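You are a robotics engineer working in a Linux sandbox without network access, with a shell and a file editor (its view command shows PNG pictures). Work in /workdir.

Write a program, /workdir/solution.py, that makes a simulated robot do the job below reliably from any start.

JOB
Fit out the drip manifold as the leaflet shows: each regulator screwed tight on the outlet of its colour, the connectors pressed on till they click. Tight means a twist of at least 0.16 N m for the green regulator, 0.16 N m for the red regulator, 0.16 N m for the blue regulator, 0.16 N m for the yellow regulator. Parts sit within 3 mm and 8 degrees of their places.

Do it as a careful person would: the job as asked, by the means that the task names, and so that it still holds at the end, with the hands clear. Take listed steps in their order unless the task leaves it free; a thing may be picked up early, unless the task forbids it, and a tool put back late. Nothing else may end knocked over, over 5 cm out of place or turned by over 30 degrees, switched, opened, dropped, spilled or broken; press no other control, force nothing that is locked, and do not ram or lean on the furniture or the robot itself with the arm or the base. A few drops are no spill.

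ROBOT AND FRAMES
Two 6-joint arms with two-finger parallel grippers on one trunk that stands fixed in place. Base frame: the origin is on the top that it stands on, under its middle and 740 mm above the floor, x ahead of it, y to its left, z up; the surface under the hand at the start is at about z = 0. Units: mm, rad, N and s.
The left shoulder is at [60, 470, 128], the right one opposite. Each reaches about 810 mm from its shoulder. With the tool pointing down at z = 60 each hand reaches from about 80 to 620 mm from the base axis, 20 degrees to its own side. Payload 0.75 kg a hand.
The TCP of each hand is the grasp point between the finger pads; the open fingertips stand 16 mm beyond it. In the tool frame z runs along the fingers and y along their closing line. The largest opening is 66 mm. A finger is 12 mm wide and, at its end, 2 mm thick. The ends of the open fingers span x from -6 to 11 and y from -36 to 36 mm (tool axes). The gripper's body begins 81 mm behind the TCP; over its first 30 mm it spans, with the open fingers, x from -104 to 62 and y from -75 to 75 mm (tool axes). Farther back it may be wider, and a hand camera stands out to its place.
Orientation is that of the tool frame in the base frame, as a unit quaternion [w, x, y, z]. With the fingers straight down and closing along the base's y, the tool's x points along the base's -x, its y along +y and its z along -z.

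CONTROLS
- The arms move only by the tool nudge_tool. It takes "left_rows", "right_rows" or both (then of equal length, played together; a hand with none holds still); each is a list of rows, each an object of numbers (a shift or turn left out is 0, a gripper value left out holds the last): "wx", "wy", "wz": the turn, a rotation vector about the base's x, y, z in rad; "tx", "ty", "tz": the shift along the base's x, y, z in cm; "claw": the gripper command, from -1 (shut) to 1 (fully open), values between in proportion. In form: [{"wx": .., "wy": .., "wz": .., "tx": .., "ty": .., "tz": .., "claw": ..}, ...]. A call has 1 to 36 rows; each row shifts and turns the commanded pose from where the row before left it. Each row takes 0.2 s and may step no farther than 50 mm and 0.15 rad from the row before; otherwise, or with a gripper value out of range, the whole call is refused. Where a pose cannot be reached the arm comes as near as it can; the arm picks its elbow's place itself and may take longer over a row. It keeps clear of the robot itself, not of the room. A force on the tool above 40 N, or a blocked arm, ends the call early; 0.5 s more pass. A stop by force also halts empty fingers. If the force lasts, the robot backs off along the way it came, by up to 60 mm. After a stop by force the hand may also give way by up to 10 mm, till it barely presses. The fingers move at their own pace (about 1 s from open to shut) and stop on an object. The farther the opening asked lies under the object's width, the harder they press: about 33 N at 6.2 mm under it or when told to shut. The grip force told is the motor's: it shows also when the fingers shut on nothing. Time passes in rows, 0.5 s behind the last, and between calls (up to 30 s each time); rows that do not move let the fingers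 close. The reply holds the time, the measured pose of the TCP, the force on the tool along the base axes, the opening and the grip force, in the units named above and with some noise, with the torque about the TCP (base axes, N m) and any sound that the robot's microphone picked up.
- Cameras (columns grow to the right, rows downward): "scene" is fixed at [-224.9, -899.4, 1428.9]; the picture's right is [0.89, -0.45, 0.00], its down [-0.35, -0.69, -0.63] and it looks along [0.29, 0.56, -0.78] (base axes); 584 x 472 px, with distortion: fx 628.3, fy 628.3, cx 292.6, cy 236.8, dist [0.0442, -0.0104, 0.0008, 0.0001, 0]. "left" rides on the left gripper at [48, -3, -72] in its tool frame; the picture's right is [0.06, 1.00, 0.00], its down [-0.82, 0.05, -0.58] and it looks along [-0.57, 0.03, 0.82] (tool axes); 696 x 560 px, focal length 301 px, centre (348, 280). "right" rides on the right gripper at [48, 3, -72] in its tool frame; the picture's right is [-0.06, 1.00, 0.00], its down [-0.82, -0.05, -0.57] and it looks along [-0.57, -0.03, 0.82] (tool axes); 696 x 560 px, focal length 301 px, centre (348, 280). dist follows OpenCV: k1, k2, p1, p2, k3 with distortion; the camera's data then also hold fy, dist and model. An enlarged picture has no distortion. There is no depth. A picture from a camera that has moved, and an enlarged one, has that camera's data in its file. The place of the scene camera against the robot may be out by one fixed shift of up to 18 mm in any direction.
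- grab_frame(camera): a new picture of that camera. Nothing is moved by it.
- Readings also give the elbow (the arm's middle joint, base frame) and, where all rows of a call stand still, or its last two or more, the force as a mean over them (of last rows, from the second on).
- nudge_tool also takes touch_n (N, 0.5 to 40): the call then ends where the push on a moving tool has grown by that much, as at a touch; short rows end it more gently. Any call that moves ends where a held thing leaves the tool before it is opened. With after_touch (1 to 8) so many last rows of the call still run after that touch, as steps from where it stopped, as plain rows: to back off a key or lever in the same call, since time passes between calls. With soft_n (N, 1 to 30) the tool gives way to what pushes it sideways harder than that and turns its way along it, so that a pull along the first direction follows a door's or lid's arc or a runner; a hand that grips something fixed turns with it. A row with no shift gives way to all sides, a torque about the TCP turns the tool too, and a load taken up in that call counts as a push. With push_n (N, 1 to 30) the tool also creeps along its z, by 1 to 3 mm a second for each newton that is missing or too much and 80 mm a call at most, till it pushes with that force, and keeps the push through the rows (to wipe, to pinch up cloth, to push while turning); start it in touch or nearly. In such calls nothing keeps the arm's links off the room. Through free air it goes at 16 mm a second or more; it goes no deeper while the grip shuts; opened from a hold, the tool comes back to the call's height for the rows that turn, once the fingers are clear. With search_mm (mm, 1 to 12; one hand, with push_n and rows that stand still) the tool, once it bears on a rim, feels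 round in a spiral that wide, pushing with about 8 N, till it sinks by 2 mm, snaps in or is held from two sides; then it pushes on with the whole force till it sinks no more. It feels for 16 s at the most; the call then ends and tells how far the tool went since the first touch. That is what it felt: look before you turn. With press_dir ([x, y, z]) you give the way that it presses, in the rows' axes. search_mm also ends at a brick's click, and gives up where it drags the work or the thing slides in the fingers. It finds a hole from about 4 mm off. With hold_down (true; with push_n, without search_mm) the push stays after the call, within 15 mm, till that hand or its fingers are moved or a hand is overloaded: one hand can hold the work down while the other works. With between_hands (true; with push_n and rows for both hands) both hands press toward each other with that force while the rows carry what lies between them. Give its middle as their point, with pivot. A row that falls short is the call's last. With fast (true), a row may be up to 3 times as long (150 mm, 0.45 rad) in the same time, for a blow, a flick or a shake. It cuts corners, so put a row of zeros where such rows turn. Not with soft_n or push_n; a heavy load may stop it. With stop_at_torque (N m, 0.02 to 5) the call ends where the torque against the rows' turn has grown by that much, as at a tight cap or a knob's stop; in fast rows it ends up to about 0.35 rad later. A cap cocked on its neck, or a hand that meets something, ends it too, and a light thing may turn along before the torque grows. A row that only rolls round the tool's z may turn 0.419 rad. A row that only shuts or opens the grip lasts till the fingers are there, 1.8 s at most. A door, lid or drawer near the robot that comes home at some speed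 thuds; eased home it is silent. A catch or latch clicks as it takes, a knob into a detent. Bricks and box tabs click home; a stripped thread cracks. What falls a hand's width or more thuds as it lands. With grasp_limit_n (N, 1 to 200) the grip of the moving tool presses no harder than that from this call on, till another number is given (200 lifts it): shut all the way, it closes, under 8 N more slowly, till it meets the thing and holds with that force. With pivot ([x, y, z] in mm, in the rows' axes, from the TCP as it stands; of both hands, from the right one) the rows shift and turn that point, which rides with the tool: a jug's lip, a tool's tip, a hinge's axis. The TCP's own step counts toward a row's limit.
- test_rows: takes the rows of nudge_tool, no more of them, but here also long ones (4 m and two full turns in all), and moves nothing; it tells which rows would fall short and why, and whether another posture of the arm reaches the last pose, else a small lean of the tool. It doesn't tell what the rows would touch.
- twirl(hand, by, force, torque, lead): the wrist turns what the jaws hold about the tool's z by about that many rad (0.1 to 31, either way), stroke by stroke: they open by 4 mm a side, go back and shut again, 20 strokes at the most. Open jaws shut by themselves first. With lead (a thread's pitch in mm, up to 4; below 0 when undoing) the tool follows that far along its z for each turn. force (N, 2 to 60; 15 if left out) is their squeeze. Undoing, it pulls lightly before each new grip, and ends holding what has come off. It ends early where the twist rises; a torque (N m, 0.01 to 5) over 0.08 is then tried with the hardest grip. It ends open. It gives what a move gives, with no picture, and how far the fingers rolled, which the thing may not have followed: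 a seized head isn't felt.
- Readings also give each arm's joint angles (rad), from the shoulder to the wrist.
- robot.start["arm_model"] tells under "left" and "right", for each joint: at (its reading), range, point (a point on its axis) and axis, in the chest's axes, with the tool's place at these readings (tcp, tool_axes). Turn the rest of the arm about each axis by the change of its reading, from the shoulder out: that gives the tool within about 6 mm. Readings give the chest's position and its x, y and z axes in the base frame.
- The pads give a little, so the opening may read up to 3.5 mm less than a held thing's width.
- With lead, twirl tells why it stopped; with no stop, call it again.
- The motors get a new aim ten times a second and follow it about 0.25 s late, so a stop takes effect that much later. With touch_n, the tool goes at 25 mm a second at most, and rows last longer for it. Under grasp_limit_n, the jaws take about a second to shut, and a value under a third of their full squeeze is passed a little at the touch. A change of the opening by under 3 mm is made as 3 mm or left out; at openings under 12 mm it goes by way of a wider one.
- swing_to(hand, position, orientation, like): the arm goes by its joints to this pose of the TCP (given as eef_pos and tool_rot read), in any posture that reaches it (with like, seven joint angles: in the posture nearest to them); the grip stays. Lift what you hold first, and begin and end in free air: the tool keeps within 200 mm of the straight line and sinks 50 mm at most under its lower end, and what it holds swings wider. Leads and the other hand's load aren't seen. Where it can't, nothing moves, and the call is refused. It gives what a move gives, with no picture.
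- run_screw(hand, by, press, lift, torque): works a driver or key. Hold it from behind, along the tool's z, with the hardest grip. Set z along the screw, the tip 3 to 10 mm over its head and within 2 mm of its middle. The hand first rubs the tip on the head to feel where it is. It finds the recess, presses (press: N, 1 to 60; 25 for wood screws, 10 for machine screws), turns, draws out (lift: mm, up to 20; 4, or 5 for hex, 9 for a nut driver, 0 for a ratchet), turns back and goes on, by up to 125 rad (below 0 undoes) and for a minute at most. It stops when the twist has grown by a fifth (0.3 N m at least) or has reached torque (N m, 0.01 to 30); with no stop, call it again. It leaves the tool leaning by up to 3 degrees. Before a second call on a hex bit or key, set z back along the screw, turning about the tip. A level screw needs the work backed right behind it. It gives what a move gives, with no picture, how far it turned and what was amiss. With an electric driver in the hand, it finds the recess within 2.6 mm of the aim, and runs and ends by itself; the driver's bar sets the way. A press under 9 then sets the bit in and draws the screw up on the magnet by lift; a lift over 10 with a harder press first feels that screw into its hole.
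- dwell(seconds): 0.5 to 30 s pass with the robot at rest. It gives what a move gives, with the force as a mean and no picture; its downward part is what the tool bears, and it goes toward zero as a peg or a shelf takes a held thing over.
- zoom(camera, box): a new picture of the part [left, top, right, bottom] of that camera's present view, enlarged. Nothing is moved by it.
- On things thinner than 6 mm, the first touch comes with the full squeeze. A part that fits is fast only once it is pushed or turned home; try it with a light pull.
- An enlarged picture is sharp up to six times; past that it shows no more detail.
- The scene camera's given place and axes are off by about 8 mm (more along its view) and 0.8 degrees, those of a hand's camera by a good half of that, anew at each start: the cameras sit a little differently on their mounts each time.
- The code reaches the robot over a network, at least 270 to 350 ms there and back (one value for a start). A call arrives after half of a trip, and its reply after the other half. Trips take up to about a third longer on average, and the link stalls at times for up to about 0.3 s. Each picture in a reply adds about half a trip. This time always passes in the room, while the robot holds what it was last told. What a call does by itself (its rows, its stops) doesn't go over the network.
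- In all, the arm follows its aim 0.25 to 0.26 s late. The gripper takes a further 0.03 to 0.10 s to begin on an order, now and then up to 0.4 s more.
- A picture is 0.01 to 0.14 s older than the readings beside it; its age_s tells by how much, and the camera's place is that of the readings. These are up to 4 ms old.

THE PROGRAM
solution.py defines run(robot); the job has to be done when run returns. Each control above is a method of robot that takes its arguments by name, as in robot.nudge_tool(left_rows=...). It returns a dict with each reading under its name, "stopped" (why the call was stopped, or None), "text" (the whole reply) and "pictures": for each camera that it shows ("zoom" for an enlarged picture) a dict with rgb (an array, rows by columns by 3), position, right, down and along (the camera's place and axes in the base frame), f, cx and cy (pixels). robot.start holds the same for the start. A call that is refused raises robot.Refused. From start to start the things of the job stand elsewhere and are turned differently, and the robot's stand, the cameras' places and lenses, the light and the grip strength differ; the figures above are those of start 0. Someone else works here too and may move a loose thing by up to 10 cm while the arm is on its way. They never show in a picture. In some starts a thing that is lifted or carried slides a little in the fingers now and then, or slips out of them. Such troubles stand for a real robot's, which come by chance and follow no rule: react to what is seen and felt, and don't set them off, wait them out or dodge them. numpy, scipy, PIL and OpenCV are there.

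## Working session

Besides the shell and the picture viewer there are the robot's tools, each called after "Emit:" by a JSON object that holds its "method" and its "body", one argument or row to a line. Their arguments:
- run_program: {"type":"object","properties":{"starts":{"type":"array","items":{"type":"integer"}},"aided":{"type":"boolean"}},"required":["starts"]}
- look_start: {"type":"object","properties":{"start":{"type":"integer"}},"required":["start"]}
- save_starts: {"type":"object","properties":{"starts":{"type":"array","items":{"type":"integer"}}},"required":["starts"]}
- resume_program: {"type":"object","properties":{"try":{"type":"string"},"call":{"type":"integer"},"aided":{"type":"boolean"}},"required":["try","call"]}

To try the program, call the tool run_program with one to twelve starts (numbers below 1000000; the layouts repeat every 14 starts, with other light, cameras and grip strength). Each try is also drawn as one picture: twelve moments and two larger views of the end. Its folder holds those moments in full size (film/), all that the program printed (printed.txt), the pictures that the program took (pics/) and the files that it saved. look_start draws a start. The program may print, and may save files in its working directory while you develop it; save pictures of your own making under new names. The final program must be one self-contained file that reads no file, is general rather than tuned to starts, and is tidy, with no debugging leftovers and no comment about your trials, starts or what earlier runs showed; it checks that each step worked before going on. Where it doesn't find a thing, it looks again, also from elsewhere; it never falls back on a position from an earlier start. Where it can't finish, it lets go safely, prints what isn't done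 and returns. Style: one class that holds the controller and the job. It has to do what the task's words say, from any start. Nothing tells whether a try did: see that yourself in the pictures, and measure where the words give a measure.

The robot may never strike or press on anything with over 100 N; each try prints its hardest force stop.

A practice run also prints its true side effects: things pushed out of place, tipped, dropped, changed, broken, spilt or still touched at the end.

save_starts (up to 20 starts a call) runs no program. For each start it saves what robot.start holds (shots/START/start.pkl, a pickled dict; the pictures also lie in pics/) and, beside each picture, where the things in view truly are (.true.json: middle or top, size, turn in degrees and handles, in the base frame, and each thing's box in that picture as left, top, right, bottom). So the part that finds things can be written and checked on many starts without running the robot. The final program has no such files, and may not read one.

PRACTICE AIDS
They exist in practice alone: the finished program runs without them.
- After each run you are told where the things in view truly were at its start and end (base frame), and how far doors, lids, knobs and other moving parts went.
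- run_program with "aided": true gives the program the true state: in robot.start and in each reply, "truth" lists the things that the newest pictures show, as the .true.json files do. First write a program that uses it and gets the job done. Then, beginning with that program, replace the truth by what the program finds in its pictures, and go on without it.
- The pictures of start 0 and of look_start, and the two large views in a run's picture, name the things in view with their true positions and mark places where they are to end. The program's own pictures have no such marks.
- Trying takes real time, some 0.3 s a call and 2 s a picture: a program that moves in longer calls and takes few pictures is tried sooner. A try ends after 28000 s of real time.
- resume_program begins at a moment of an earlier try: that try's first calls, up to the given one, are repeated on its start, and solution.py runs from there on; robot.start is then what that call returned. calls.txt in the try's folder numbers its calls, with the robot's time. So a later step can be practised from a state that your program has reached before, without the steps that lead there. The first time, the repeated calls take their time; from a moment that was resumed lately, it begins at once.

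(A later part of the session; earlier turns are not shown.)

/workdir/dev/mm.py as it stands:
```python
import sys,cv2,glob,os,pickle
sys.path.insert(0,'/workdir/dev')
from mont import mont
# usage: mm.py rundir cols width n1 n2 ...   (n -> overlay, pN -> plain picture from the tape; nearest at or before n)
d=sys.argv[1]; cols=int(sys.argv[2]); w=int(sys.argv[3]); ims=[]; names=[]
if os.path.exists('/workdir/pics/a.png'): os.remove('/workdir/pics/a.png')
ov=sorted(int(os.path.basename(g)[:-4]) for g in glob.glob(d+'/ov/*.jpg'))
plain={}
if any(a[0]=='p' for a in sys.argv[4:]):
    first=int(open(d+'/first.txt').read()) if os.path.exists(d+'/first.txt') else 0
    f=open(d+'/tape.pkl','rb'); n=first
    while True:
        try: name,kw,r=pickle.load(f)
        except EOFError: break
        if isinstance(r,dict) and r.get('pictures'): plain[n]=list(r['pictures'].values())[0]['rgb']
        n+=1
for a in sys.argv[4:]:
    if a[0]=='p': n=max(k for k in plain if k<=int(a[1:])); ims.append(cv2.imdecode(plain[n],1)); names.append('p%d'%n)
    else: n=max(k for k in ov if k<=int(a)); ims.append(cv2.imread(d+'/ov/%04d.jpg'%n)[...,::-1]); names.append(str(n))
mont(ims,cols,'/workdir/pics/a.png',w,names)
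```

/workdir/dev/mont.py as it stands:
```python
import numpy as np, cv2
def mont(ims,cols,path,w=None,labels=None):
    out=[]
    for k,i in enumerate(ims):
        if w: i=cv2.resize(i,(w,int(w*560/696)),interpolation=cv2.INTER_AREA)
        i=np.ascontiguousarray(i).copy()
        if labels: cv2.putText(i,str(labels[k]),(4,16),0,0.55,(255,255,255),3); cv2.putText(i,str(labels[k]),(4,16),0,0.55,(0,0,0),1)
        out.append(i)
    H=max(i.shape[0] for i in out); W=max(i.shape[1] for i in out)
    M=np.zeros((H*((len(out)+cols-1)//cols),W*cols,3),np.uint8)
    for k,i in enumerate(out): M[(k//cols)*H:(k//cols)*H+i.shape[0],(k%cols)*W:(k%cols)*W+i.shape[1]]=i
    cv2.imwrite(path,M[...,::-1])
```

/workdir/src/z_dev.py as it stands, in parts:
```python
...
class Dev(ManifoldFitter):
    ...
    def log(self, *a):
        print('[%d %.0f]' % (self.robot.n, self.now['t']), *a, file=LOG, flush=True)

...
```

Emit:
{"method": "run_program", "body": {
  "starts": [1,3,5,6,9,10]
}}

```text
start 1: the program ran to its end; ended at 1666 s after 778 calls; force stops 0; side effects: none; picture: runs/011_start1/film.png
truly, at the start (base frame, mm): gauze strainer middle [230.0, 265.0, 25.0], turned -90.0 degrees; sealing collar middle [230.0, -220.0, 15.0], turned -90.0 degrees; gauze strainer middle [300.0, 265.0, 25.0], turned -90.0 degrees; sealing collar middle [300.0, -220.0, 15.0], turned -90.0 degrees; gauze strainer middle [370.0, 265.0, 25.0], turned -90.0 degrees; sealing collar middle [370.0, -220.0, 15.0], turned -90.0 degrees; gauze strainer middle [440.0, 265.0, 25.0], turned -90.0 degrees; sealing collar middle [440.0, -220.0, 15.0], turned -90.0 degrees; green regulator middle [370.0, 340.0, 44.0], turned -90.0 degrees; red regulator middle [230.0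, 340.0, 44.0], turned -90.0 degrees; blue regulator middle [440.0, 340.0, 44.0], turned -90.0 degrees; yellow regulator middle [300.0, 340.0, 44.0], turned -90.0 degrees; hose connector middle [230.0, -285.0, 38.0], turned -90.0 degrees; hose connector middle [300.0, -285.0, 38.0], turned -90.0 degrees; hose connector middle [370.0, -285.0, 38.0], turned -90.0 degrees; hose connector middle [440.0, -285.0, 38.0], turned -90.0 degrees
truly, at the end (base frame, mm): green regulator middle [280.0, 139.0, 113.0], turned 90.0 degrees; red regulator middle [280.0, 59.0, 113.0], turned 94.0 degrees; blue regulator middle [280.0, -21.0, 113.0], turned 92.0 degrees; yellow regulator middle [280.0, -101.0, 113.0], turned 92.0 degrees; hose connector middle [280.0, 60.0, 157.0], turned -90.0 degrees; hose connector middle [280.0, -21.0, 157.0], turned -90.0 degrees; hose connector middle [280.0, -101.0, 157.0], turned -90.0 degrees; hose connector middle [280.0, 140.0, 157.0], turned -90.0 degrees; jar of marmalade middle [610.0, -450.0, 170.0], turned 170.0 degrees; drip manifold middle [273.0, 19.0, 50.0], turned -90.0 degrees; manifold board middle [340.0, 50.0, 5.0], turned -90.0 degrees
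fitted 16

start 3: the program ran to its end; ended at 2040 s after 1101 calls; force stops 6, the hardest at 55 N; side effects: none; picture: runs/011_start3/film.png
truly, at the start (base frame, mm): gauze strainer middle [230.0, 265.0, 25.0], turned -90.0 degrees; sealing collar middle [230.0, -220.0, 15.0], turned -90.0 degrees; gauze strainer middle [300.0, 265.0, 25.0], turned -90.0 degrees; sealing collar middle [300.0, -220.0, 15.0], turned -90.0 degrees; gauze strainer middle [370.0, 265.0, 25.0], turned -90.0 degrees; sealing collar middle [370.0, -220.0, 15.0], turned -90.0 degrees; gauze strainer middle [440.0, 265.0, 25.0], turned -90.0 degrees; sealing collar middle [440.0, -220.0, 15.0], turned -90.0 degrees; green regulator middle [370.0, 340.0, 44.0], turned -90.0 degrees; red regulator middle [230.0, 340.0, 44.0], turned -90.0 degrees; blue regulator middle [440.0, 340.0, 44.0], turned -90.0 degrees; yellow regulator middle [300.0, 340.0, 44.0], turned -90.0 degrees; hose connector middle [230.0, -285.0, 38.0], turned -90.0 degrees; hose connector middle [300.0, -285.0, 38.0], turned -90.0 degrees; hose connector middle [370.0, -285.0, 38.0], turned -90.0 degrees; hose connector middle [440.0, -285.0, 38.0], turned -90.0 degrees
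truly, at the end (base frame, mm): gauze strainer middle [392.0, -78.0, 17.0], turned 25.0 degrees; sealing collar middle [112.0, 61.0, 6.0], turned -28.0 degrees; gauze strainer middle [438.0, -19.0, 17.0], turned -35.0 degrees; sealing collar middle [369.0, -219.0, 15.0], turned -90.0 degrees; green regulator middle [284.0, 142.0, 114.0], turned -91.0 degrees; red regulator middle [-46.0, 370.0, 18.0], turned 81.0 degrees; blue regulator middle [282.0, -18.0, 113.0], turned 86.0 degrees; yellow regulator middle [280.0, -98.0, 113.0], turned 64.0 degrees; hose connector middle [283.0, 62.0, 120.0], turned -98.0 degrees; hose connector middle [282.0, -18.0, 157.0], turned -91.0 degrees; hose connector middle [283.0, 61.0, 157.0], turned -100.0 degrees; hose connector middle [280.0, -98.0, 157.0], turned -89.0 degrees; jar of marmalade middle [610.0, -450.0, 170.0], turned 170.0 degrees; drip manifold middle [275.0, 22.0, 50.0], turned -91.0 degrees; manifold board middle [340.0, 50.0, 5.0], turned -90.0 degrees
Not done on the blue outlet: the strainer doesn't go on.
Not done on the red outlet: no strainer is to be found.
Not done on the yellow outlet: no strainer is to be found.
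Not done on the green outlet: no strainer is to be found.
Not done on the red outlet: the collar doesn't go on.
Not done on the green outlet: the collar doesn't go on.
Not done on the red outlet: no regulator is to be found.
Not done on the green outlet: no regulator is to be found.
Not done on the green outlet: no connector is to be found.
fitted 7

start 5: the program ran to its end; ended at 1615 s after 844 calls; force stops 9, the hardest at 46 N; side effects: none; picture: runs/011_start5/film.png
truly, at the start (base frame, mm): gauze strainer middle [230.0, 265.0, 25.0], turned -90.0 degrees; sealing collar middle [230.0, -220.0, 15.0], turned -90.0 degrees; gauze strainer middle [300.0, 265.0, 25.0], turned -90.0 degrees; sealing collar middle [300.0, -220.0, 15.0], turned -90.0 degrees; gauze strainer middle [370.0, 265.0, 25.0], turned -90.0 degrees; sealing collar middle [370.0, -220.0, 15.0], turned -90.0 degrees; gauze strainer middle [440.0, 265.0, 25.0], turned -90.0 degrees; sealing collar middle [440.0, -220.0, 15.0], turned -90.0 degrees; green regulator middle [370.0, 340.0, 44.0], turned -90.0 degrees; red regulator middle [230.0, 340.0, 44.0], turned -90.0 degrees; blue regulator middle [440.0, 340.0, 44.0], turned -90.0 degrees; yellow regulator middle [300.0, 340.0, 44.0], turned -90.0 degrees; hose connector middle [230.0, -285.0, 38.0], turned -90.0 degrees; hose connector middle [300.0, -285.0, 38.0], turned -90.0 degrees; hose connector middle [370.0, -285.0, 38.0], turned -90.0 degrees; hose connector middle [440.0, -285.0, 38.0], turned -90.0 degrees
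truly, at the end (base frame, mm): sealing collar middle [124.0, 64.0, 6.0], turned -38.0 degrees; sealing collar middle [138.0, 43.0, 6.0], turned -125.0 degrees; sealing collar middle [114.0, 44.0, 12.0], turned 131.0 degrees; green regulator middle [281.0, 141.0, 111.0], turned 34.0 degrees; blue regulator middle [169.0, 126.0, 18.0], turned -14.0 degrees; yellow regulator middle [174.0, 71.0, 18.0], turned -92.0 degrees; hose connector middle [434.0, 135.0, 23.0], turned 88.0 degrees; hose connector middle [65.0, -20.0, 14.0], turned -168.0 degrees; jar of marmalade middle [610.0, -450.0, 170.0], turned 170.0 degrees; drip manifold middle [273.0, 21.0, 50.0], turned -90.0 degrees; manifold board middle [340.0, 50.0, 5.0], turned -90.0 degrees
Not done on the red outlet: no collar is to be found.
Not done on the yellow outlet: no collar is to be found.
Not done on the green outlet: no collar is to be found.
Not done on the blue outlet: the regulator doesn't go on.
Not done on the yellow outlet: no regulator is to be found.
Not done on the blue outlet: the connector doesn't go on.
Not done on the red outlet: no connector is to be found.
Not done on the yellow outlet: no connector is to be found.
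Not done on the green outlet: no connector is to be found.
fitted 7

start 6: the program ran to its end; ended at 1809 s after 791 calls; force stops 1, the hardest at 42 N; side effects: none; picture: runs/011_start6/film.png
truly, at the start (base frame, mm): gauze strainer middle [230.0, 265.0, 25.0], turned -90.0 degrees; sealing collar middle [230.0, -220.0, 15.0], turned -90.0 degrees; gauze strainer middle [300.0, 265.0, 25.0], turned -90.0 degrees; sealing collar middle [300.0, -220.0, 15.0], turned -90.0 degrees; gauze strainer middle [370.0, 265.0, 25.0], turned -90.0 degrees; sealing collar middle [370.0, -220.0, 15.0], turned -90.0 degrees; gauze strainer middle [440.0, 265.0, 25.0], turned -90.0 degrees; sealing collar middle [440.0, -220.0, 15.0], turned -90.0 degrees; green regulator middle [370.0, 340.0, 44.0], turned -90.0 degrees; red regulator middle [230.0, 340.0, 44.0], turned -90.0 degrees; blue regulator middle [440.0, 340.0, 44.0], turned -90.0 degrees; yellow regulator middle [300.0, 340.0, 44.0], turned -90.0 degrees; hose connector middle [230.0, -285.0, 38.0], turned -90.0 degrees; hose connector middle [300.0, -285.0, 38.0], turned -90.0 degrees; hose connector middle [370.0, -285.0, 38.0], turned -90.0 degrees; hose connector middle [440.0, -285.0, 38.0], turned -90.0 degrees
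truly, at the end (base frame, mm): gauze strainer middle [279.0, -102.0, 85.0], turned -44.0 degrees; sealing collar middle [117.0, -77.0, 6.0], turned -147.0 degrees; sealing collar middle [279.0, -102.0, 97.0], turned -149.0 degrees; green regulator middle [279.0, 138.0, 111.0], turned 37.0 degrees; red regulator middle [279.0, 58.0, 113.0], turned 91.0 degrees; blue regulator middle [279.0, -22.0, 113.0], turned 91.0 degrees; yellow regulator middle [147.0, 3.0, 17.0], turned -7.0 degrees; hose connector middle [77.0, -41.0, 14.0], turned -14.0 degrees; hose connector middle [279.0, -22.0, 157.0], turned -90.0 degrees; hose connector middle [111.0, -34.0, 14.0], turned 161.0 degrees; hose connector middle [279.0, 59.0, 157.0], turned -90.0 degrees; jar of marmalade middle [610.0, -450.0, 170.0], turned 170.0 degrees; manifold board middle [340.0, 50.0, 5.0], turned -90.0 degrees; drip manifold middle [272.0, 18.0, 50.0], turned -90.0 degrees
Not done on the green outlet: no collar is to be found.
Not done on the yellow outlet: no regulator is to be found.
Not done on the yellow outlet: no connector is to be found.
Not done on the green outlet: no connector is to be found.
fitted 12

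start 9: the program ran to its end; ended at 1685 s after 893 calls; force stops 6, the hardest at 42 N; side effects: none; picture: runs/011_start9/film.png
truly, at the start (base frame, mm): gauze strainer middle [230.0, 215.0, 25.0], turned -90.0 degrees; sealing collar middle [230.0, -270.0, 15.0], turned -90.0 degrees; gauze strainer middle [300.0, 215.0, 25.0], turned -90.0 degrees; sealing collar middle [300.0, -270.0, 15.0], turned -90.0 degrees; gauze strainer middle [370.0, 215.0, 25.0], turned -90.0 degrees; sealing collar middle [370.0, -270.0, 15.0], turned -90.0 degrees; gauze strainer middle [440.0, 215.0, 25.0], turned -90.0 degrees; sealing collar middle [440.0, -270.0, 15.0], turned -90.0 degrees; green regulator middle [370.0, 290.0, 44.0], turned -90.0 degrees; red regulator middle [230.0, 290.0, 44.0], turned -90.0 degrees; blue regulator middle [440.0, 290.0, 44.0], turned -90.0 degrees; yellow regulator middle [300.0, 290.0, 44.0], turned -90.0 degrees; hose connector middle [230.0, -335.0, 38.0], turned -90.0 degrees; hose connector middle [300.0, -335.0, 38.0], turned -90.0 degrees; hose connector middle [370.0, -335.0, 38.0], turned -90.0 degrees; hose connector middle [440.0, -335.0, 38.0], turned -90.0 degrees
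truly, at the end (base frame, mm): sealing collar middle [280.0, -67.0, 97.0], turned -147.0 degrees; gauze strainer middle [173.0, 86.0, 8.0], turned 87.0 degrees; gauze strainer middle [173.0, 65.0, 8.0], turned -84.0 degrees; sealing collar middle [280.0, -148.0, 97.0], turned -150.0 degrees; green regulator middle [279.0, 92.0, 113.0], turned 50.0 degrees; red regulator middle [280.0, 12.0, 113.0], turned 91.0 degrees; blue regulator middle [66.0, 84.0, 17.0], turned -123.0 degrees; yellow regulator middle [133.0, 196.0, 18.0], turned -102.0 degrees; hose connector middle [130.0, 69.0, 29.0], turned -93.0 degrees; hose connector middle [-49.0, -116.0, 14.0], turned -75.0 degrees; hose connector middle [283.0, -63.0, 131.0], turned -77.0 degrees; hose connector middle [282.0, -68.0, 169.0], turned -76.0 degrees; jar of marmalade middle [610.0, -500.0, 170.0], turned 170.0 degrees; drip manifold middle [272.0, -28.0, 50.0], turned -90.0 degrees; manifold board middle [340.0, 0.0, 5.0], turned -90.0 degrees
Not done on the blue outlet: no strainer is to be found.
Not done on the green outlet: no strainer is to be found.
Not done on the yellow outlet: no strainer is to be found.
Not done on the blue outlet: no regulator is to be found.
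Not done on the yellow outlet: no regulator is to be found.
Not done on the red outlet: the connector doesn't go on.
Not done on the blue outlet: no connector is to be found.
Not done on the green outlet: no connector is to be found.
Not done on the yellow outlet: no connector is to be found.
fitted 7

start 10: the program ran to its end; ended at 1667 s after 760 calls; force stops 0; side effects: none; picture: runs/011_start10/film.png
truly, at the start (base frame, mm): gauze strainer middle [230.0, 215.0, 25.0], turned -90.0 degrees; sealing collar middle [230.0, -270.0, 15.0], turned -90.0 degrees; gauze strainer middle [300.0, 215.0, 25.0], turned -90.0 degrees; sealing collar middle [300.0, -270.0, 15.0], turned -90.0 degrees; sealing collar middle [370.0, -270.0, 15.0], turned -90.0 degrees; gauze strainer middle [440.0, 215.0, 25.0], turned -90.0 degrees; sealing collar middle [440.0, -270.0, 15.0], turned -90.0 degrees; green regulator middle [370.0, 290.0, 44.0], turned -90.0 degrees; red regulator middle [230.0, 290.0, 44.0], turned -90.0 degrees; blue regulator middle [440.0, 290.0, 44.0], turned -90.0 degrees; yellow regulator middle [300.0, 290.0, 44.0], turned -90.0 degrees; hose connector middle [230.0, -335.0, 38.0], turned -90.0 degrees; hose connector middle [300.0, -335.0, 38.0], turned -90.0 degrees; hose connector middle [370.0, -335.0, 38.0], turned -90.0 degrees; hose connector middle [440.0, -335.0, 38.0], turned -90.0 degrees; drip manifold middle [273.0, -30.0, 50.0], turned -90.0 degrees
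truly, at the end (base frame, mm): sealing collar middle [280.0, -146.0, 97.0], turned -147.0 degrees; blue regulator middle [279.0, -67.0, 113.0], turned 82.0 degrees; hose connector middle [279.0, -67.0, 157.0], turned -89.0 degrees; hose connector middle [282.0, -145.0, 132.0], turned -89.0 degrees; jar of marmalade middle [610.0, -500.0, 170.0], turned 170.0 degrees; drip manifold middle [272.0, -27.0, 50.0], turned -90.0 degrees; manifold board middle [340.0, 0.0, 5.0], turned -90.0 degrees
Not done on the yellow outlet: no regulator is to be found.
Not done on the yellow outlet: no connector is to be found.
fitted 14
```

```bash
cd /workdir; for s in 1 3 5 6 9 10; do echo == $s; grep -E 'MISHAP|NOTE' runs/011_start$s/log.txt | grep -v -E "torque grew|twist at the wrist rose|'snap'" | cut -c1-250 | head -14; done
```

```text
== 1
[187 256] MISHAP the fingers don't hold the collar
[305 429] MISHAP the fingers don't hold the collar
== 3
[58 78] MISHAP the strainer doesn't sit on its outlet
[64 88] MISHAP the strainer isn't where it was
[98 136] MISHAP the strainer doesn't sit on its outlet
[104 146] MISHAP the strainer isn't where it was
[139 194] MISHAP the strainer doesn't sit on its outlet
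[147 208] MISHAP the strainer isn't where it was
[154 216] MISHAP the strainer isn't where it was
[159 222] MISHAP the strainer isn't where it was
[188 263] MISHAP the strainer doesn't sit on its outlet
[203 283] MISHAP the fingers don't hold the strainer
[212 296] MISHAP the strainer isn't where it was
[268 368] MISHAP the fingers don't hold the collar
[312 432] MISHAP the fingers don't hold the collar
[359 501]   NOTE nudge_tool {'stopped': 'stopped in row 2 (left hand): the force on the tool passed its limit at 42 N (the readings are from after the stop); the commanded pose is now the measured one', 'stops so far': '1, the hardest at 42 N', 'stop
== 5
[194 286] MISHAP the fingers don't hold the collar
[261 394] MISHAP the fingers don't hold the collar
[293 449] MISHAP the collar isn't where it was
[326 504]   NOTE nudge_tool {'stopped': 'stopped in row 1 (right hand): the force on the tool passed its limit at 46 N (the readings are from after the stop); the commanded pose is now the measured one', 'stops so far': '1, the hardest at 46 N', 'sto
[327 506]   NOTE nudge_tool {'stops so far': '1, the hardest at 46 N'}
[329 509]   NOTE nudge_tool {'stops so far': '1, the hardest at 46 N'}
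[330 512]   NOTE nudge_tool {'stops so far': '1, the hardest at 46 N'}
[331 515]   NOTE nudge_tool {'stops so far': '1, the hardest at 46 N'}
[332 516]   NOTE nudge_tool {'stops so far': '1, the hardest at 46 N'}
[333 516] MISHAP the collar isn't where it was
[334 519]   NOTE nudge_tool {'stops so far': '1, the hardest at 46 N'}
[335 521]   NOTE nudge_tool {'stops so far': '1, the hardest at 46 N'}
[336 522]   NOTE nudge_tool {'stops so far': '1, the hardest at 46 N'}
[337 524]   NOTE nudge_tool {'stops so far': '1, the hardest at 46 N'}
== 6
[201 277] MISHAP the collar isn't in the fingers as it was
[242 336] MISHAP the fingers don't hold the collar
[366 517] MISHAP the fingers don't hold the collar
[548 1308] MISHAP the regulator isn't where it was
[664 1628]   NOTE nudge_tool {'stopped': 'stopped in row 4 (right hand): the force on the tool passed its limit at 42 N (the readings are from after the stop); the commanded pose is now the measured one', 'stops so far': '1, the hardest at 42 N', 'st
[664 1628] MISHAP stopped in row 4 (right hand): the force on the tool passed its limit at 42 N (the readings are from after the stop); the commanded pose is now the measured one
[665 1629]   NOTE nudge_tool {'stops so far': '1, the hardest at 42 N'}
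[667 1631]   NOTE nudge_tool {'stops so far': '1, the hardest at 42 N'}
[668 1633]   NOTE nudge_tool {'stops so far': '1, the hardest at 42 N'}
[669 1636]   NOTE nudge_tool {'stops so far': '1, the hardest at 42 N'}
[670 1637]   NOTE nudge_tool {'stops so far': '1, the hardest at 42 N'}
[672 1640]   NOTE nudge_tool {'stops so far': '1, the hardest at 42 N'}
[674 1642]   NOTE nudge_tool {'stops so far': '1, the hardest at 42 N'}
[675 1643]   NOTE nudge_tool {'stops so far': '1, the hardest at 42 N'}
== 9
[122 170] MISHAP the strainer doesn't sit on its outlet
[141 195] MISHAP the fingers don't hold the strainer
[160 225] MISHAP the strainer isn't in the fingers as it was
[193 277] MISHAP the strainer isn't where it was
[251 355]   NOTE nudge_tool {'stopped': 'stopped in row 1 (right hand): the held thing left the tool; the commanded pose is now the measured one', 'stopped in row 1 (right hand)': 'the held thing left the tool; the commanded pose is now the measured 
[251 355] MISHAP stopped in row 1 (right hand): the held thing left the tool; the commanded pose is now the measured one
[453 894] MISHAP the regulator isn't where it was
[545 1194] MISHAP the regulator isn't where it was
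[601 1274] MISHAP the connector isn't where it was
[627 1315]   NOTE nudge_tool {'stopped': 'stopped in row 4 (right hand): the force on the tool passed its limit at 40 N (the readings are from after the stop); the commanded pose is now the measured one', 'stops so far': '1, the hardest at 40 N', 'st
[627 1315] MISHAP stopped in row 4 (right hand): the force on the tool passed its limit at 40 N (the readings are from after the stop); the commanded pose is now the measured one
[628 1316]   NOTE nudge_tool {'stops so far': '1, the hardest at 40 N'}
[630 1319]   NOTE nudge_tool {'stops so far': '1, the hardest at 40 N'}
[631 1320]   NOTE nudge_tool {'stops so far': '1, the hardest at 40 N'}
== 10
[547 1356]   NOTE nudge_tool {'stopped': 'stopped in row 5 (left hand): the held thing left the tool; the commanded pose is now the measured one', 'heard': 'thud', 'stopped in row 5 (left hand)': 'the held thing left the tool; the commanded pose is n
[547 1356] MISHAP stopped in row 5 (left hand): the held thing left the tool; the commanded pose is now the measured one
[739 1640] MISHAP the connector doesn't sit on its outlet
[744 1647] MISHAP the connector isn't where it was
```

```bash
cd /workdir; cat > dev/lg.sh <<'E'
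#!/bin/bash
# usage: lg.sh run from to
awk -v a=$2 -v b=$3 '{n=substr($1,2)+0; if ($1 ~ /^\[/ && n>=a && n<=b) print}' /workdir/runs/$1/log.txt | grep -v -E "checkpoint|NOTE [a-z_]* \{'stops so far': '[^']*'\}$" | sed -e 's/  */ /g; s/\[ /[/g; s/ \]/]/g; s/ cpu [0-9.]*//' | cut -c1-${4:-170}
E
chmod +x dev/lg.sh; dev/lg.sh 011_start3 0 64
```

```text
[1 2] glide r [-39.5 -277. -71.9] -> [-1.6 1.2 -5.3] [-0.34 -0.34 -0.11] F [2.6, 1.9, 2.1] 
[2 4] glide l [-81.7 -26.2 -1.2] -> [2. 3. 5.6] [-0.57 -0.34 0.23] F [3.2, -5.5, 2.5] 
[4 6] glide l [-18. 63. -44.4] -> [-1. -1.4 -5.1] [0.28 -0.3 -0.49] F [1.7, -3.2, 1.7] 
[6 8] glide l [-1. -141.4 -25.1] -> [0.3 -4. 0.4] [-0.11 0.91 0.43] F [-2.0, 5.1, -2.4] 
[8 11] glide l [-44.7 96. 90.4] -> [-2.1 6.4 0.4] [-0.23 -0.11 -0.8] F [1.6, -3.4, 2.3] 
[10 13] glide l [57.9 236.4 -79.6] -> [5.2 -2.8 -6.7] [0.46 -0.34 0.34] F [3.1, -0.5, 1.0] 
[11 15] glide r [3.9 252.2 56.1] -> [5.2 2.9 6.3] [0.11 0.46 -0.11] F [-1.4, -2.7, -2.6] 
[13 18] glide r [-14.8 -57.1 -43.7] -> [-0.8 -5.2 -1.5] [0.39 -0.15 0.13] F [1.7, 3.7, 2.6] 
[15 20] glide r [-0.8 134.8 -21.5] -> [-3.1 5.6 0.] [0.55 0.74 0.04] F [-1.2, -5.1, -3.2] 
[17 23] glide r [-48.1 -94.4 90.] -> [-3.3 -7.5 0.1] [-0.34 -0.11 0.46] F [1.5, 4.3, 2.8] 
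[18 23] fit left man0.88 man0.82 man0.91 man0.88 fin0.89
[18 23] fit left man0.77 man0.91 man0.96 man0.87 fin0.89
[18 23] fit left man0.84 man0.76 man1.00 man0.97 fin0.88
[18 23] fit right man0.91 man0.84 man0.89 man0.90 fin0.95
[18 23] fit right man0.97 man0.90 man0.96 man0.89 fin0.98
[18 23] fit right man0.92 man0.81 man1.00 man0.94 fin0.99
[19 26] glide r [77.82 -103.5 -70.47] -> [3.11 1.91 -4.08] [-0.06 -0.74 -0.25] F [3.3, 3.7, 2.0] 
[20 26] fit right man0.90 man0.91 fin0.99
[20 26] try regulator red 0.15 [430.11 -224.03 9.]
[20 26] try regulator red 0.20 [364.79 -224.31 9.]
[20 26] try regulator red 0.24 [298.46 -223.79 9.]
[20 26] try regulator red 0.14 [231.99 -223.68 9.]
[20 26] try connector dark 0.17 [437.1 -385.12 0.]
[20 26] try connector dark 0.90 [442.05 -288.01 9.]
[20 26] try connector dark 0.85 [371.21 -287.53 9.]
[20 26] try connector dark 0.67 [301.17 -287.21 9.]
[20 26] try connector dark 0.75 [230.52 -286.23 9.]
[20 26] try collar red 0.76 [441.27 -221.78 9.]
[20 26] try collar red 0.78 [371.19 -221.55 9.]
[20 26] try collar red 0.91 [300.67 -221.28 9.]
[20 26] try collar red 0.76 [230.41 -221.1 9.]
[21 29] glide r [96.55 -40.3 -16.27] -> [9.09 2.29 -0.14] [-0.02 0.21 -0.57] F [-3.3, -2.5, -2.6] 
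[22 29] fit right col0.97 col0.90 con0.81 con0.70 con0.74 fin0.98
[22 29] try strainer white 0.09 [497.23 -310.69 9.]
[22 29] try strainer white 0.23 [482.77 -117.08 9.]
[23 31] glide r [88. 21.76 -0.02] -> [-5.24 -1.86 1.78] [-0.25 -0.14 0.44] F [-3.6, -3.1, -2.2] 
[24 31] fit right col0.96 col0.90 con0.68 con0.79 fin0.99
[24 31] try strainer white 0.21 [514.63 -310.95 0.]
[25 34] glide r [-195.35 -111.89 1.85] -> [-3.2 -2.88 -6.98] [-0.49 0.53 -0.21] F [2.3, 2.3, 0.7] 
[26 36] glide l [27.34 -131.2 -4.55] -> [0.74 -4.43 2.] [0.04 -0.07 0.32] F [-1.6, 1.4, -2.0] 
[27 36] fit left man0.89 man0.93 fin0.88
[27 36] try regulator blue 0.93 [441.13 338.82 9.]
[27 36] try regulator green 0.84 [368.74 338.74 9.]
[27 36] try regulator red 0.77 [228.62 337.84 9.]
[27 36] try regulator yellow 0.69 [297.2 337.17 9.]
[27 36] try strainer white 0.08 [468.91 170.29 9.]
[27 36] try strainer white 0.54 [439.62 262.99 9.]
[27 36] try strainer white 0.54 [367.8 262.4 9.]
[27 36] try strainer white 0.76 [297.82 262. 9.]
[27 36] try strainer white 0.84 [227.45 261.45 9.]
[28 38] glide l [97. 37.19 -8.94] -> [-1.65 1.73 5.04] [-0.33 -0.17 0.06] F [-3.1, 1.6, -0.8] 
[29 38] fit left str0.65 str0.66 str0.98 reg0.76 reg0.87 reg0.86 reg0.68 fin0.87
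[30 41] glide l [78.82 -17.6 5.18] -> [-1.67 0.86 0.98] [0.29 -0.02 -0.66] F [-3.7, 2.0, -2.7] 
[31 41] fit left str0.71 str1.00 reg0.74 reg0.71 fin0.85
[31 41] PICK left strainer white [297.54 262.03 9.]
[32 44] glide l [-123.05 -5.45 -103.27] -> [-0.73 -1.65 -4.81] [-1.19 -0.16 0.6] F [3.0, -1.6, -0.3] 
[33 46] glide l [-0.73 -1.65 -31.11] -> [0.39 0.7 -5.66] [0.34 0.8 -0.07] F [-0.6, 0.2, 1.3] 
[34 46] fit left str0.74 str0.80 reg0.87 reg0.84 reg0.80 fin0.02
[35 48] glide l [1.83 4.71 -25.86] -> [0.68 1.33 0.9] [0.21 0.24 0.1] F [-0.5, 0.0, 2.1] 
[36 48] fit left str0.81 str0.56 reg0.68 reg0.65 fin0.03
[37 50] glide l [0.86 1.27 -3.94] -> [-0.51 -0.17 0.3] [-0.07 -0.05 -0.03] F [0.8, 0.1, 2.0] 
[38 51] glide l [-0.51 -0.17 -6.32] -> [-0.95 -0.87 -0.45] [0.01 0.03 0.04] F [1.0, -0.1, 2.2] 
[39 52] glide l [-0.95 -0.87 -3.97] -> [-1.12 -0.78 -0.29] [0. 0.04 0.03] F [0.5, -0.2, 1.5] 
[40 54] glide l [-1.12 -0.78 -2.5] -> [-0.72 -0.47 -0.57] [0. 0.04 0.02] F [0.2, -0.8, 2.0] 
[41 55] glide l [-0.72 -0.47 -5.] -> [0.93 0.3 -0.61] [0. 0.03 0.] F [0.8, -0.2, 1.9] 
[42 56] glide l [0.93 0.3 -1.42] -> [1.19 0.09 1.49] [-0.11 -0.02 -0.02] F [-0.8, 0.3, 1.9] 
[43 58] grip l 0 -> 15.0 8.8
[43 58] picked [2.68 0. 35.51] [0.12 0.16]
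[43 58] MOUNT left 2 [278.6 -22.86 69.]
[44 61] glide l [0. 0. 115.19] -> [2.5 -1.01 9.26] [-0.59 -1.14 0.07] F [1.1, 0.4, -2.5] 
[45 64] glide l [-13.89 -289.58 6.56] -> [-1.59 3.68 -3.06] [0.58 -0.56 -0.28] F [-2.2, 6.1, -2.2] 
[46 64] fit left str0.76 man0.96 man0.89 man0.93
[46 64] hold [2.79 -3.21 35.08] [-0.16 0.03] gap 15.0 0.76
[47 66] glide l [-2.97 3.99 -21.14] -> [-1.91 -0.39 12.73] [-1.19 -1. 0.1] F [4.4, -10.9, 1.2] 
[48 66] fit left str0.76 man1.00 man0.89 man0.99
[48 66] hold [2.81 -3.26 35.01] [-0.14 0.08] gap 15.0 0.76
[49 68] glide l [-1.57 -0.51 -0.01] -> [-0.42 -0.77 -0.25] [-0.07 0.19 0.1] F [3.3, -9.9, 1.4] 
[50 69] glide l [-0.42 -0.77 -0.01] -> [0.09 -0.7 0.01] [-0.07 0.3 0.1] F [3.9, -6.7, -0.3] 
[51 70] glide l [0.09 -0.7 -5.02] -> [0.77 -0.09 0.54] [0.16 0.19 0.07] F [4.6, -8.2, 0.4] 
[52 71] glide l [0.77 -0.09 -5.] -> [0.87 -0.45 -3.4] [0.16 0.18 -0.05] F [3.5, -7.4, 0.6] 
[53 73] glide l [0.87 -0.45 -5.] -> [0.66 0.03 -4.55] [0.39 0.3 -0.07] F [3.8, -6.8, 4.8] 
[54 74] glide l [0.66 0.03 -4.99] -> [-0.48 -0.31 -5.12] [0.73 -0.14 0.04] F [-3.0, 4.9, -1.0] 
[55 75] glide l [-0.48 -0.31 -4.95] -> [-0.36 -0.41 -4.92] [0.5 0.08 0.04] F [0.8, -0.6, 7.3] 
[55 75] lowered 11.896504643994746 [-0.41 -0.11 -14.4]
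[56 77] grip l 40 -> 40.0 0.1
[57 78] glide l [0. 0. 39.53] -> [-0.2 0.62 4.1] [-0.58 -0.34 -0.24] F [-3.3, 6.9, -2.0] 
[58 78] fit left str0.55 man0.95 man0.90 man0.96 fin0.02
[58 78] fast True
[58 78] RESULT strainer 2 aside 1.3 above 13.3 tilt 3.3 match 0.55
[58 78] MISHAP the strainer doesn't sit on its outlet
[59 80] grip l 66 -> 65.9 0.0
[60 82] glide l [0. 0. 27.9] -> [-0.83 1.27 0.12] [0.09 0.04 -0.02] F [-4.1, 7.4, -2.1] 
[61 82] grip r 66 -> 65.9 0.0
[61 82] PICK right strainer white [278.29 -23.32 83.59]
[62 85] glide l [-53.62 400.8 39.9] -> [0.25 0.08 -7.23] [0.88 0.17 -0.06] F [2.7, -0.7, 1.5] 
[63 88] glide r [49.86 358.21 -62.51] -> [1.4 9.42 10.9] [0.91 -0.15 -0.22] F [-2.7, -5.5, -1.9] 
[64 88] fit right str0.41 col0.98 col0.97 con0.95 con1.00 man1.00 man0.88 man0.97 man0.91 fin1.00
[64 88] MISHAP the strainer isn't where it was
```

```bash
cd /workdir; python3 dev/mm.py runs/011_start3 3 520 34 36 47 49 58 64
```

```text
(no output)
```

View /workdir/pics/a.png

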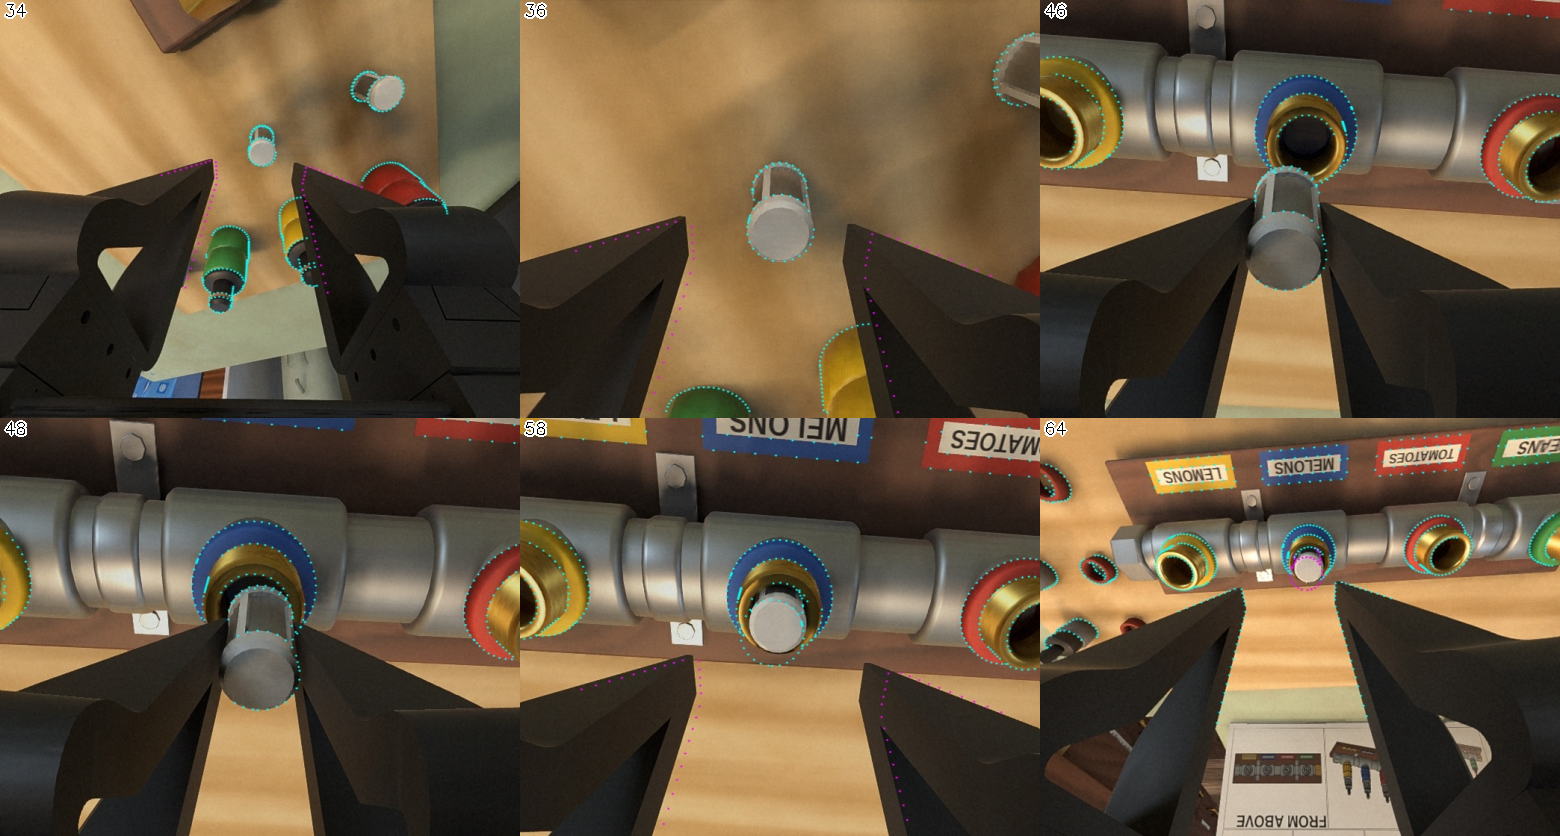

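```bash
cd /workdir; for s in 1 3 5 6 9 10; do for h in left right; do echo -n "$s $h: "; grep "fit $h" runs/011_start$s/log.txt | grep -o -E '^\[[0-9]+|fin[0-9.]+' | tr '\n' ' ' | grep -o -E '\[[0-9]+ fin[0-9.]+' | sed 's/\[//; s/ fin0\./:/; s/ fin1.00/:100/' | head -32 | tr '\n' ' '; echo; done; done; python3 dev/mm.py runs/011_start3 2 696 18 27 31 34
```

```text
1 left: 18:99 18:98 18:97 27:100 29:100 31:96 34:97 36:100 59:100 62:99 64:99 87:100 90:100 92:100 111:100 148:100 150:100 174:100 244:98 246:99 266:100 339:96 341:99 362:100 366:100 368:100 388:98 436:100 438:100 463:97 466:100 470:99 
1 right: 18:91 18:91 18:95 20:100 22:99 24:100 116:97 118:100 143:100 179:96 181:97 193:96 195:95 213:100 217:97 219:100 239:99 271:96 273:99 293:99 297:100 299:100 310:99 313:100 315:100 334:99 392:96 394:98 420:100 422:100 424:97 427:99 
3 left: 18:89 18:89 18:88 27:88 29:87 31:85 34:02 36:03 58:02 71:04 73:04 98:02 111:03 113:03 139:05 165:03 167:03 188:02 193:06 195:03 208:86 224:85 226:86 228:86 238:86 240:86 242:86 252:86 254:86 256:86 347:15 349:10 
3 right: 18:95 18:98 18:99 20:99 22:98 24:99 64:100 104:100 145:100 147:100 152:100 154:99 159:100 212:100 217:99 219:98 221:100 231:98 233:99 235:99 245:98 247:98 249:98 260:98 262:98 274:95 276:97 299:100 302:97 304:100 318:99 320:100 
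5 left: 20:96 20:99 20:100 29:100 31:100 33:100 36:97 38:100 64:100 67:95 69:95 95:100 98:100 100:100 118:100 155:100 157:100 181:100 253:98 255:99 293:98 333:99 338:100 340:100 342:100 352:100 354:100 356:100 366:100 368:100 370:100 380:100 
5 right: 20:94 20:97 20:97 22:98 24:100 26:97 123:96 125:100 150:100 186:95 188:95 200:98 202:100 222:100 226:96 228:100 248:100 268:94 270:97 288:100 300:100 302:100 328:98 345:99 347:99 349:97 359:98 361:99 363:98 373:99 375:99 377:97 
6 left: 26:100 26:96 26:100 35:100 37:100 39:100 42:98 44:100 66:100 69:94 71:93 95:100 98:100 100:100 121:100 160:100 162:100 185:100 273:100 275:100 302:100 358:99 360:100 379:99 381:100 383:100 385:100 387:100 411:99 472:100 474:100 498:93 
6 right: 26:92 26:98 28:100 30:98 32:99 126:98 128:100 155:100 190:96 192:94 208:94 210:98 230:99 234:98 236:100 248:98 250:100 268:100 306:100 308:100 329:99 333:99 335:100 353:99 372:99 374:97 376:97 415:98 417:99 442:100 447:100 451:100 
9 left: 24:100 24:98 24:97 33:100 35:100 37:100 40:96 42:100 67:100 70:92 72:93 90:98 148:100 150:100 167:100 169:100 188:100 199:100 201:100 203:100 213:100 215:99 217:100 227:100 229:99 231:100 323:98 325:99 347:100 380:100 382:100 406:96 
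9 right: 24:99 24:96 26:97 28:96 30:93 95:97 97:100 122:100 127:01 129:100 131:100 133:100 193:97 206:100 208:99 210:91 220:99 222:100 224:91 234:98 236:98 238:92 241:98 243:100 267:100 270:98 272:97 293:100 296:99 298:100 318:99 352:100 
10 left: 30:98 30:98 39:100 41:100 43:98 46:93 48:100 74:100 77:96 79:96 98:100 137:100 139:100 161:100 165:100 167:100 186:100 304:100 306:100 329:97 362:100 364:100 392:100 397:98 401:98 405:100 408:100 414:99 418:100 420:100 441:100 489:100 
10 right: 30:96 30:98 32:98 34:99 36:94 103:97 105:100 133:100 191:97 193:99 219:100 223:97 225:96 243:100 246:98 248:98 269:100 273:99 275:100 299:100 333:100 335:100 358:100 445:97 447:99 473:98 475:93 477:99 485:98 560:99 562:98 564:93 
```

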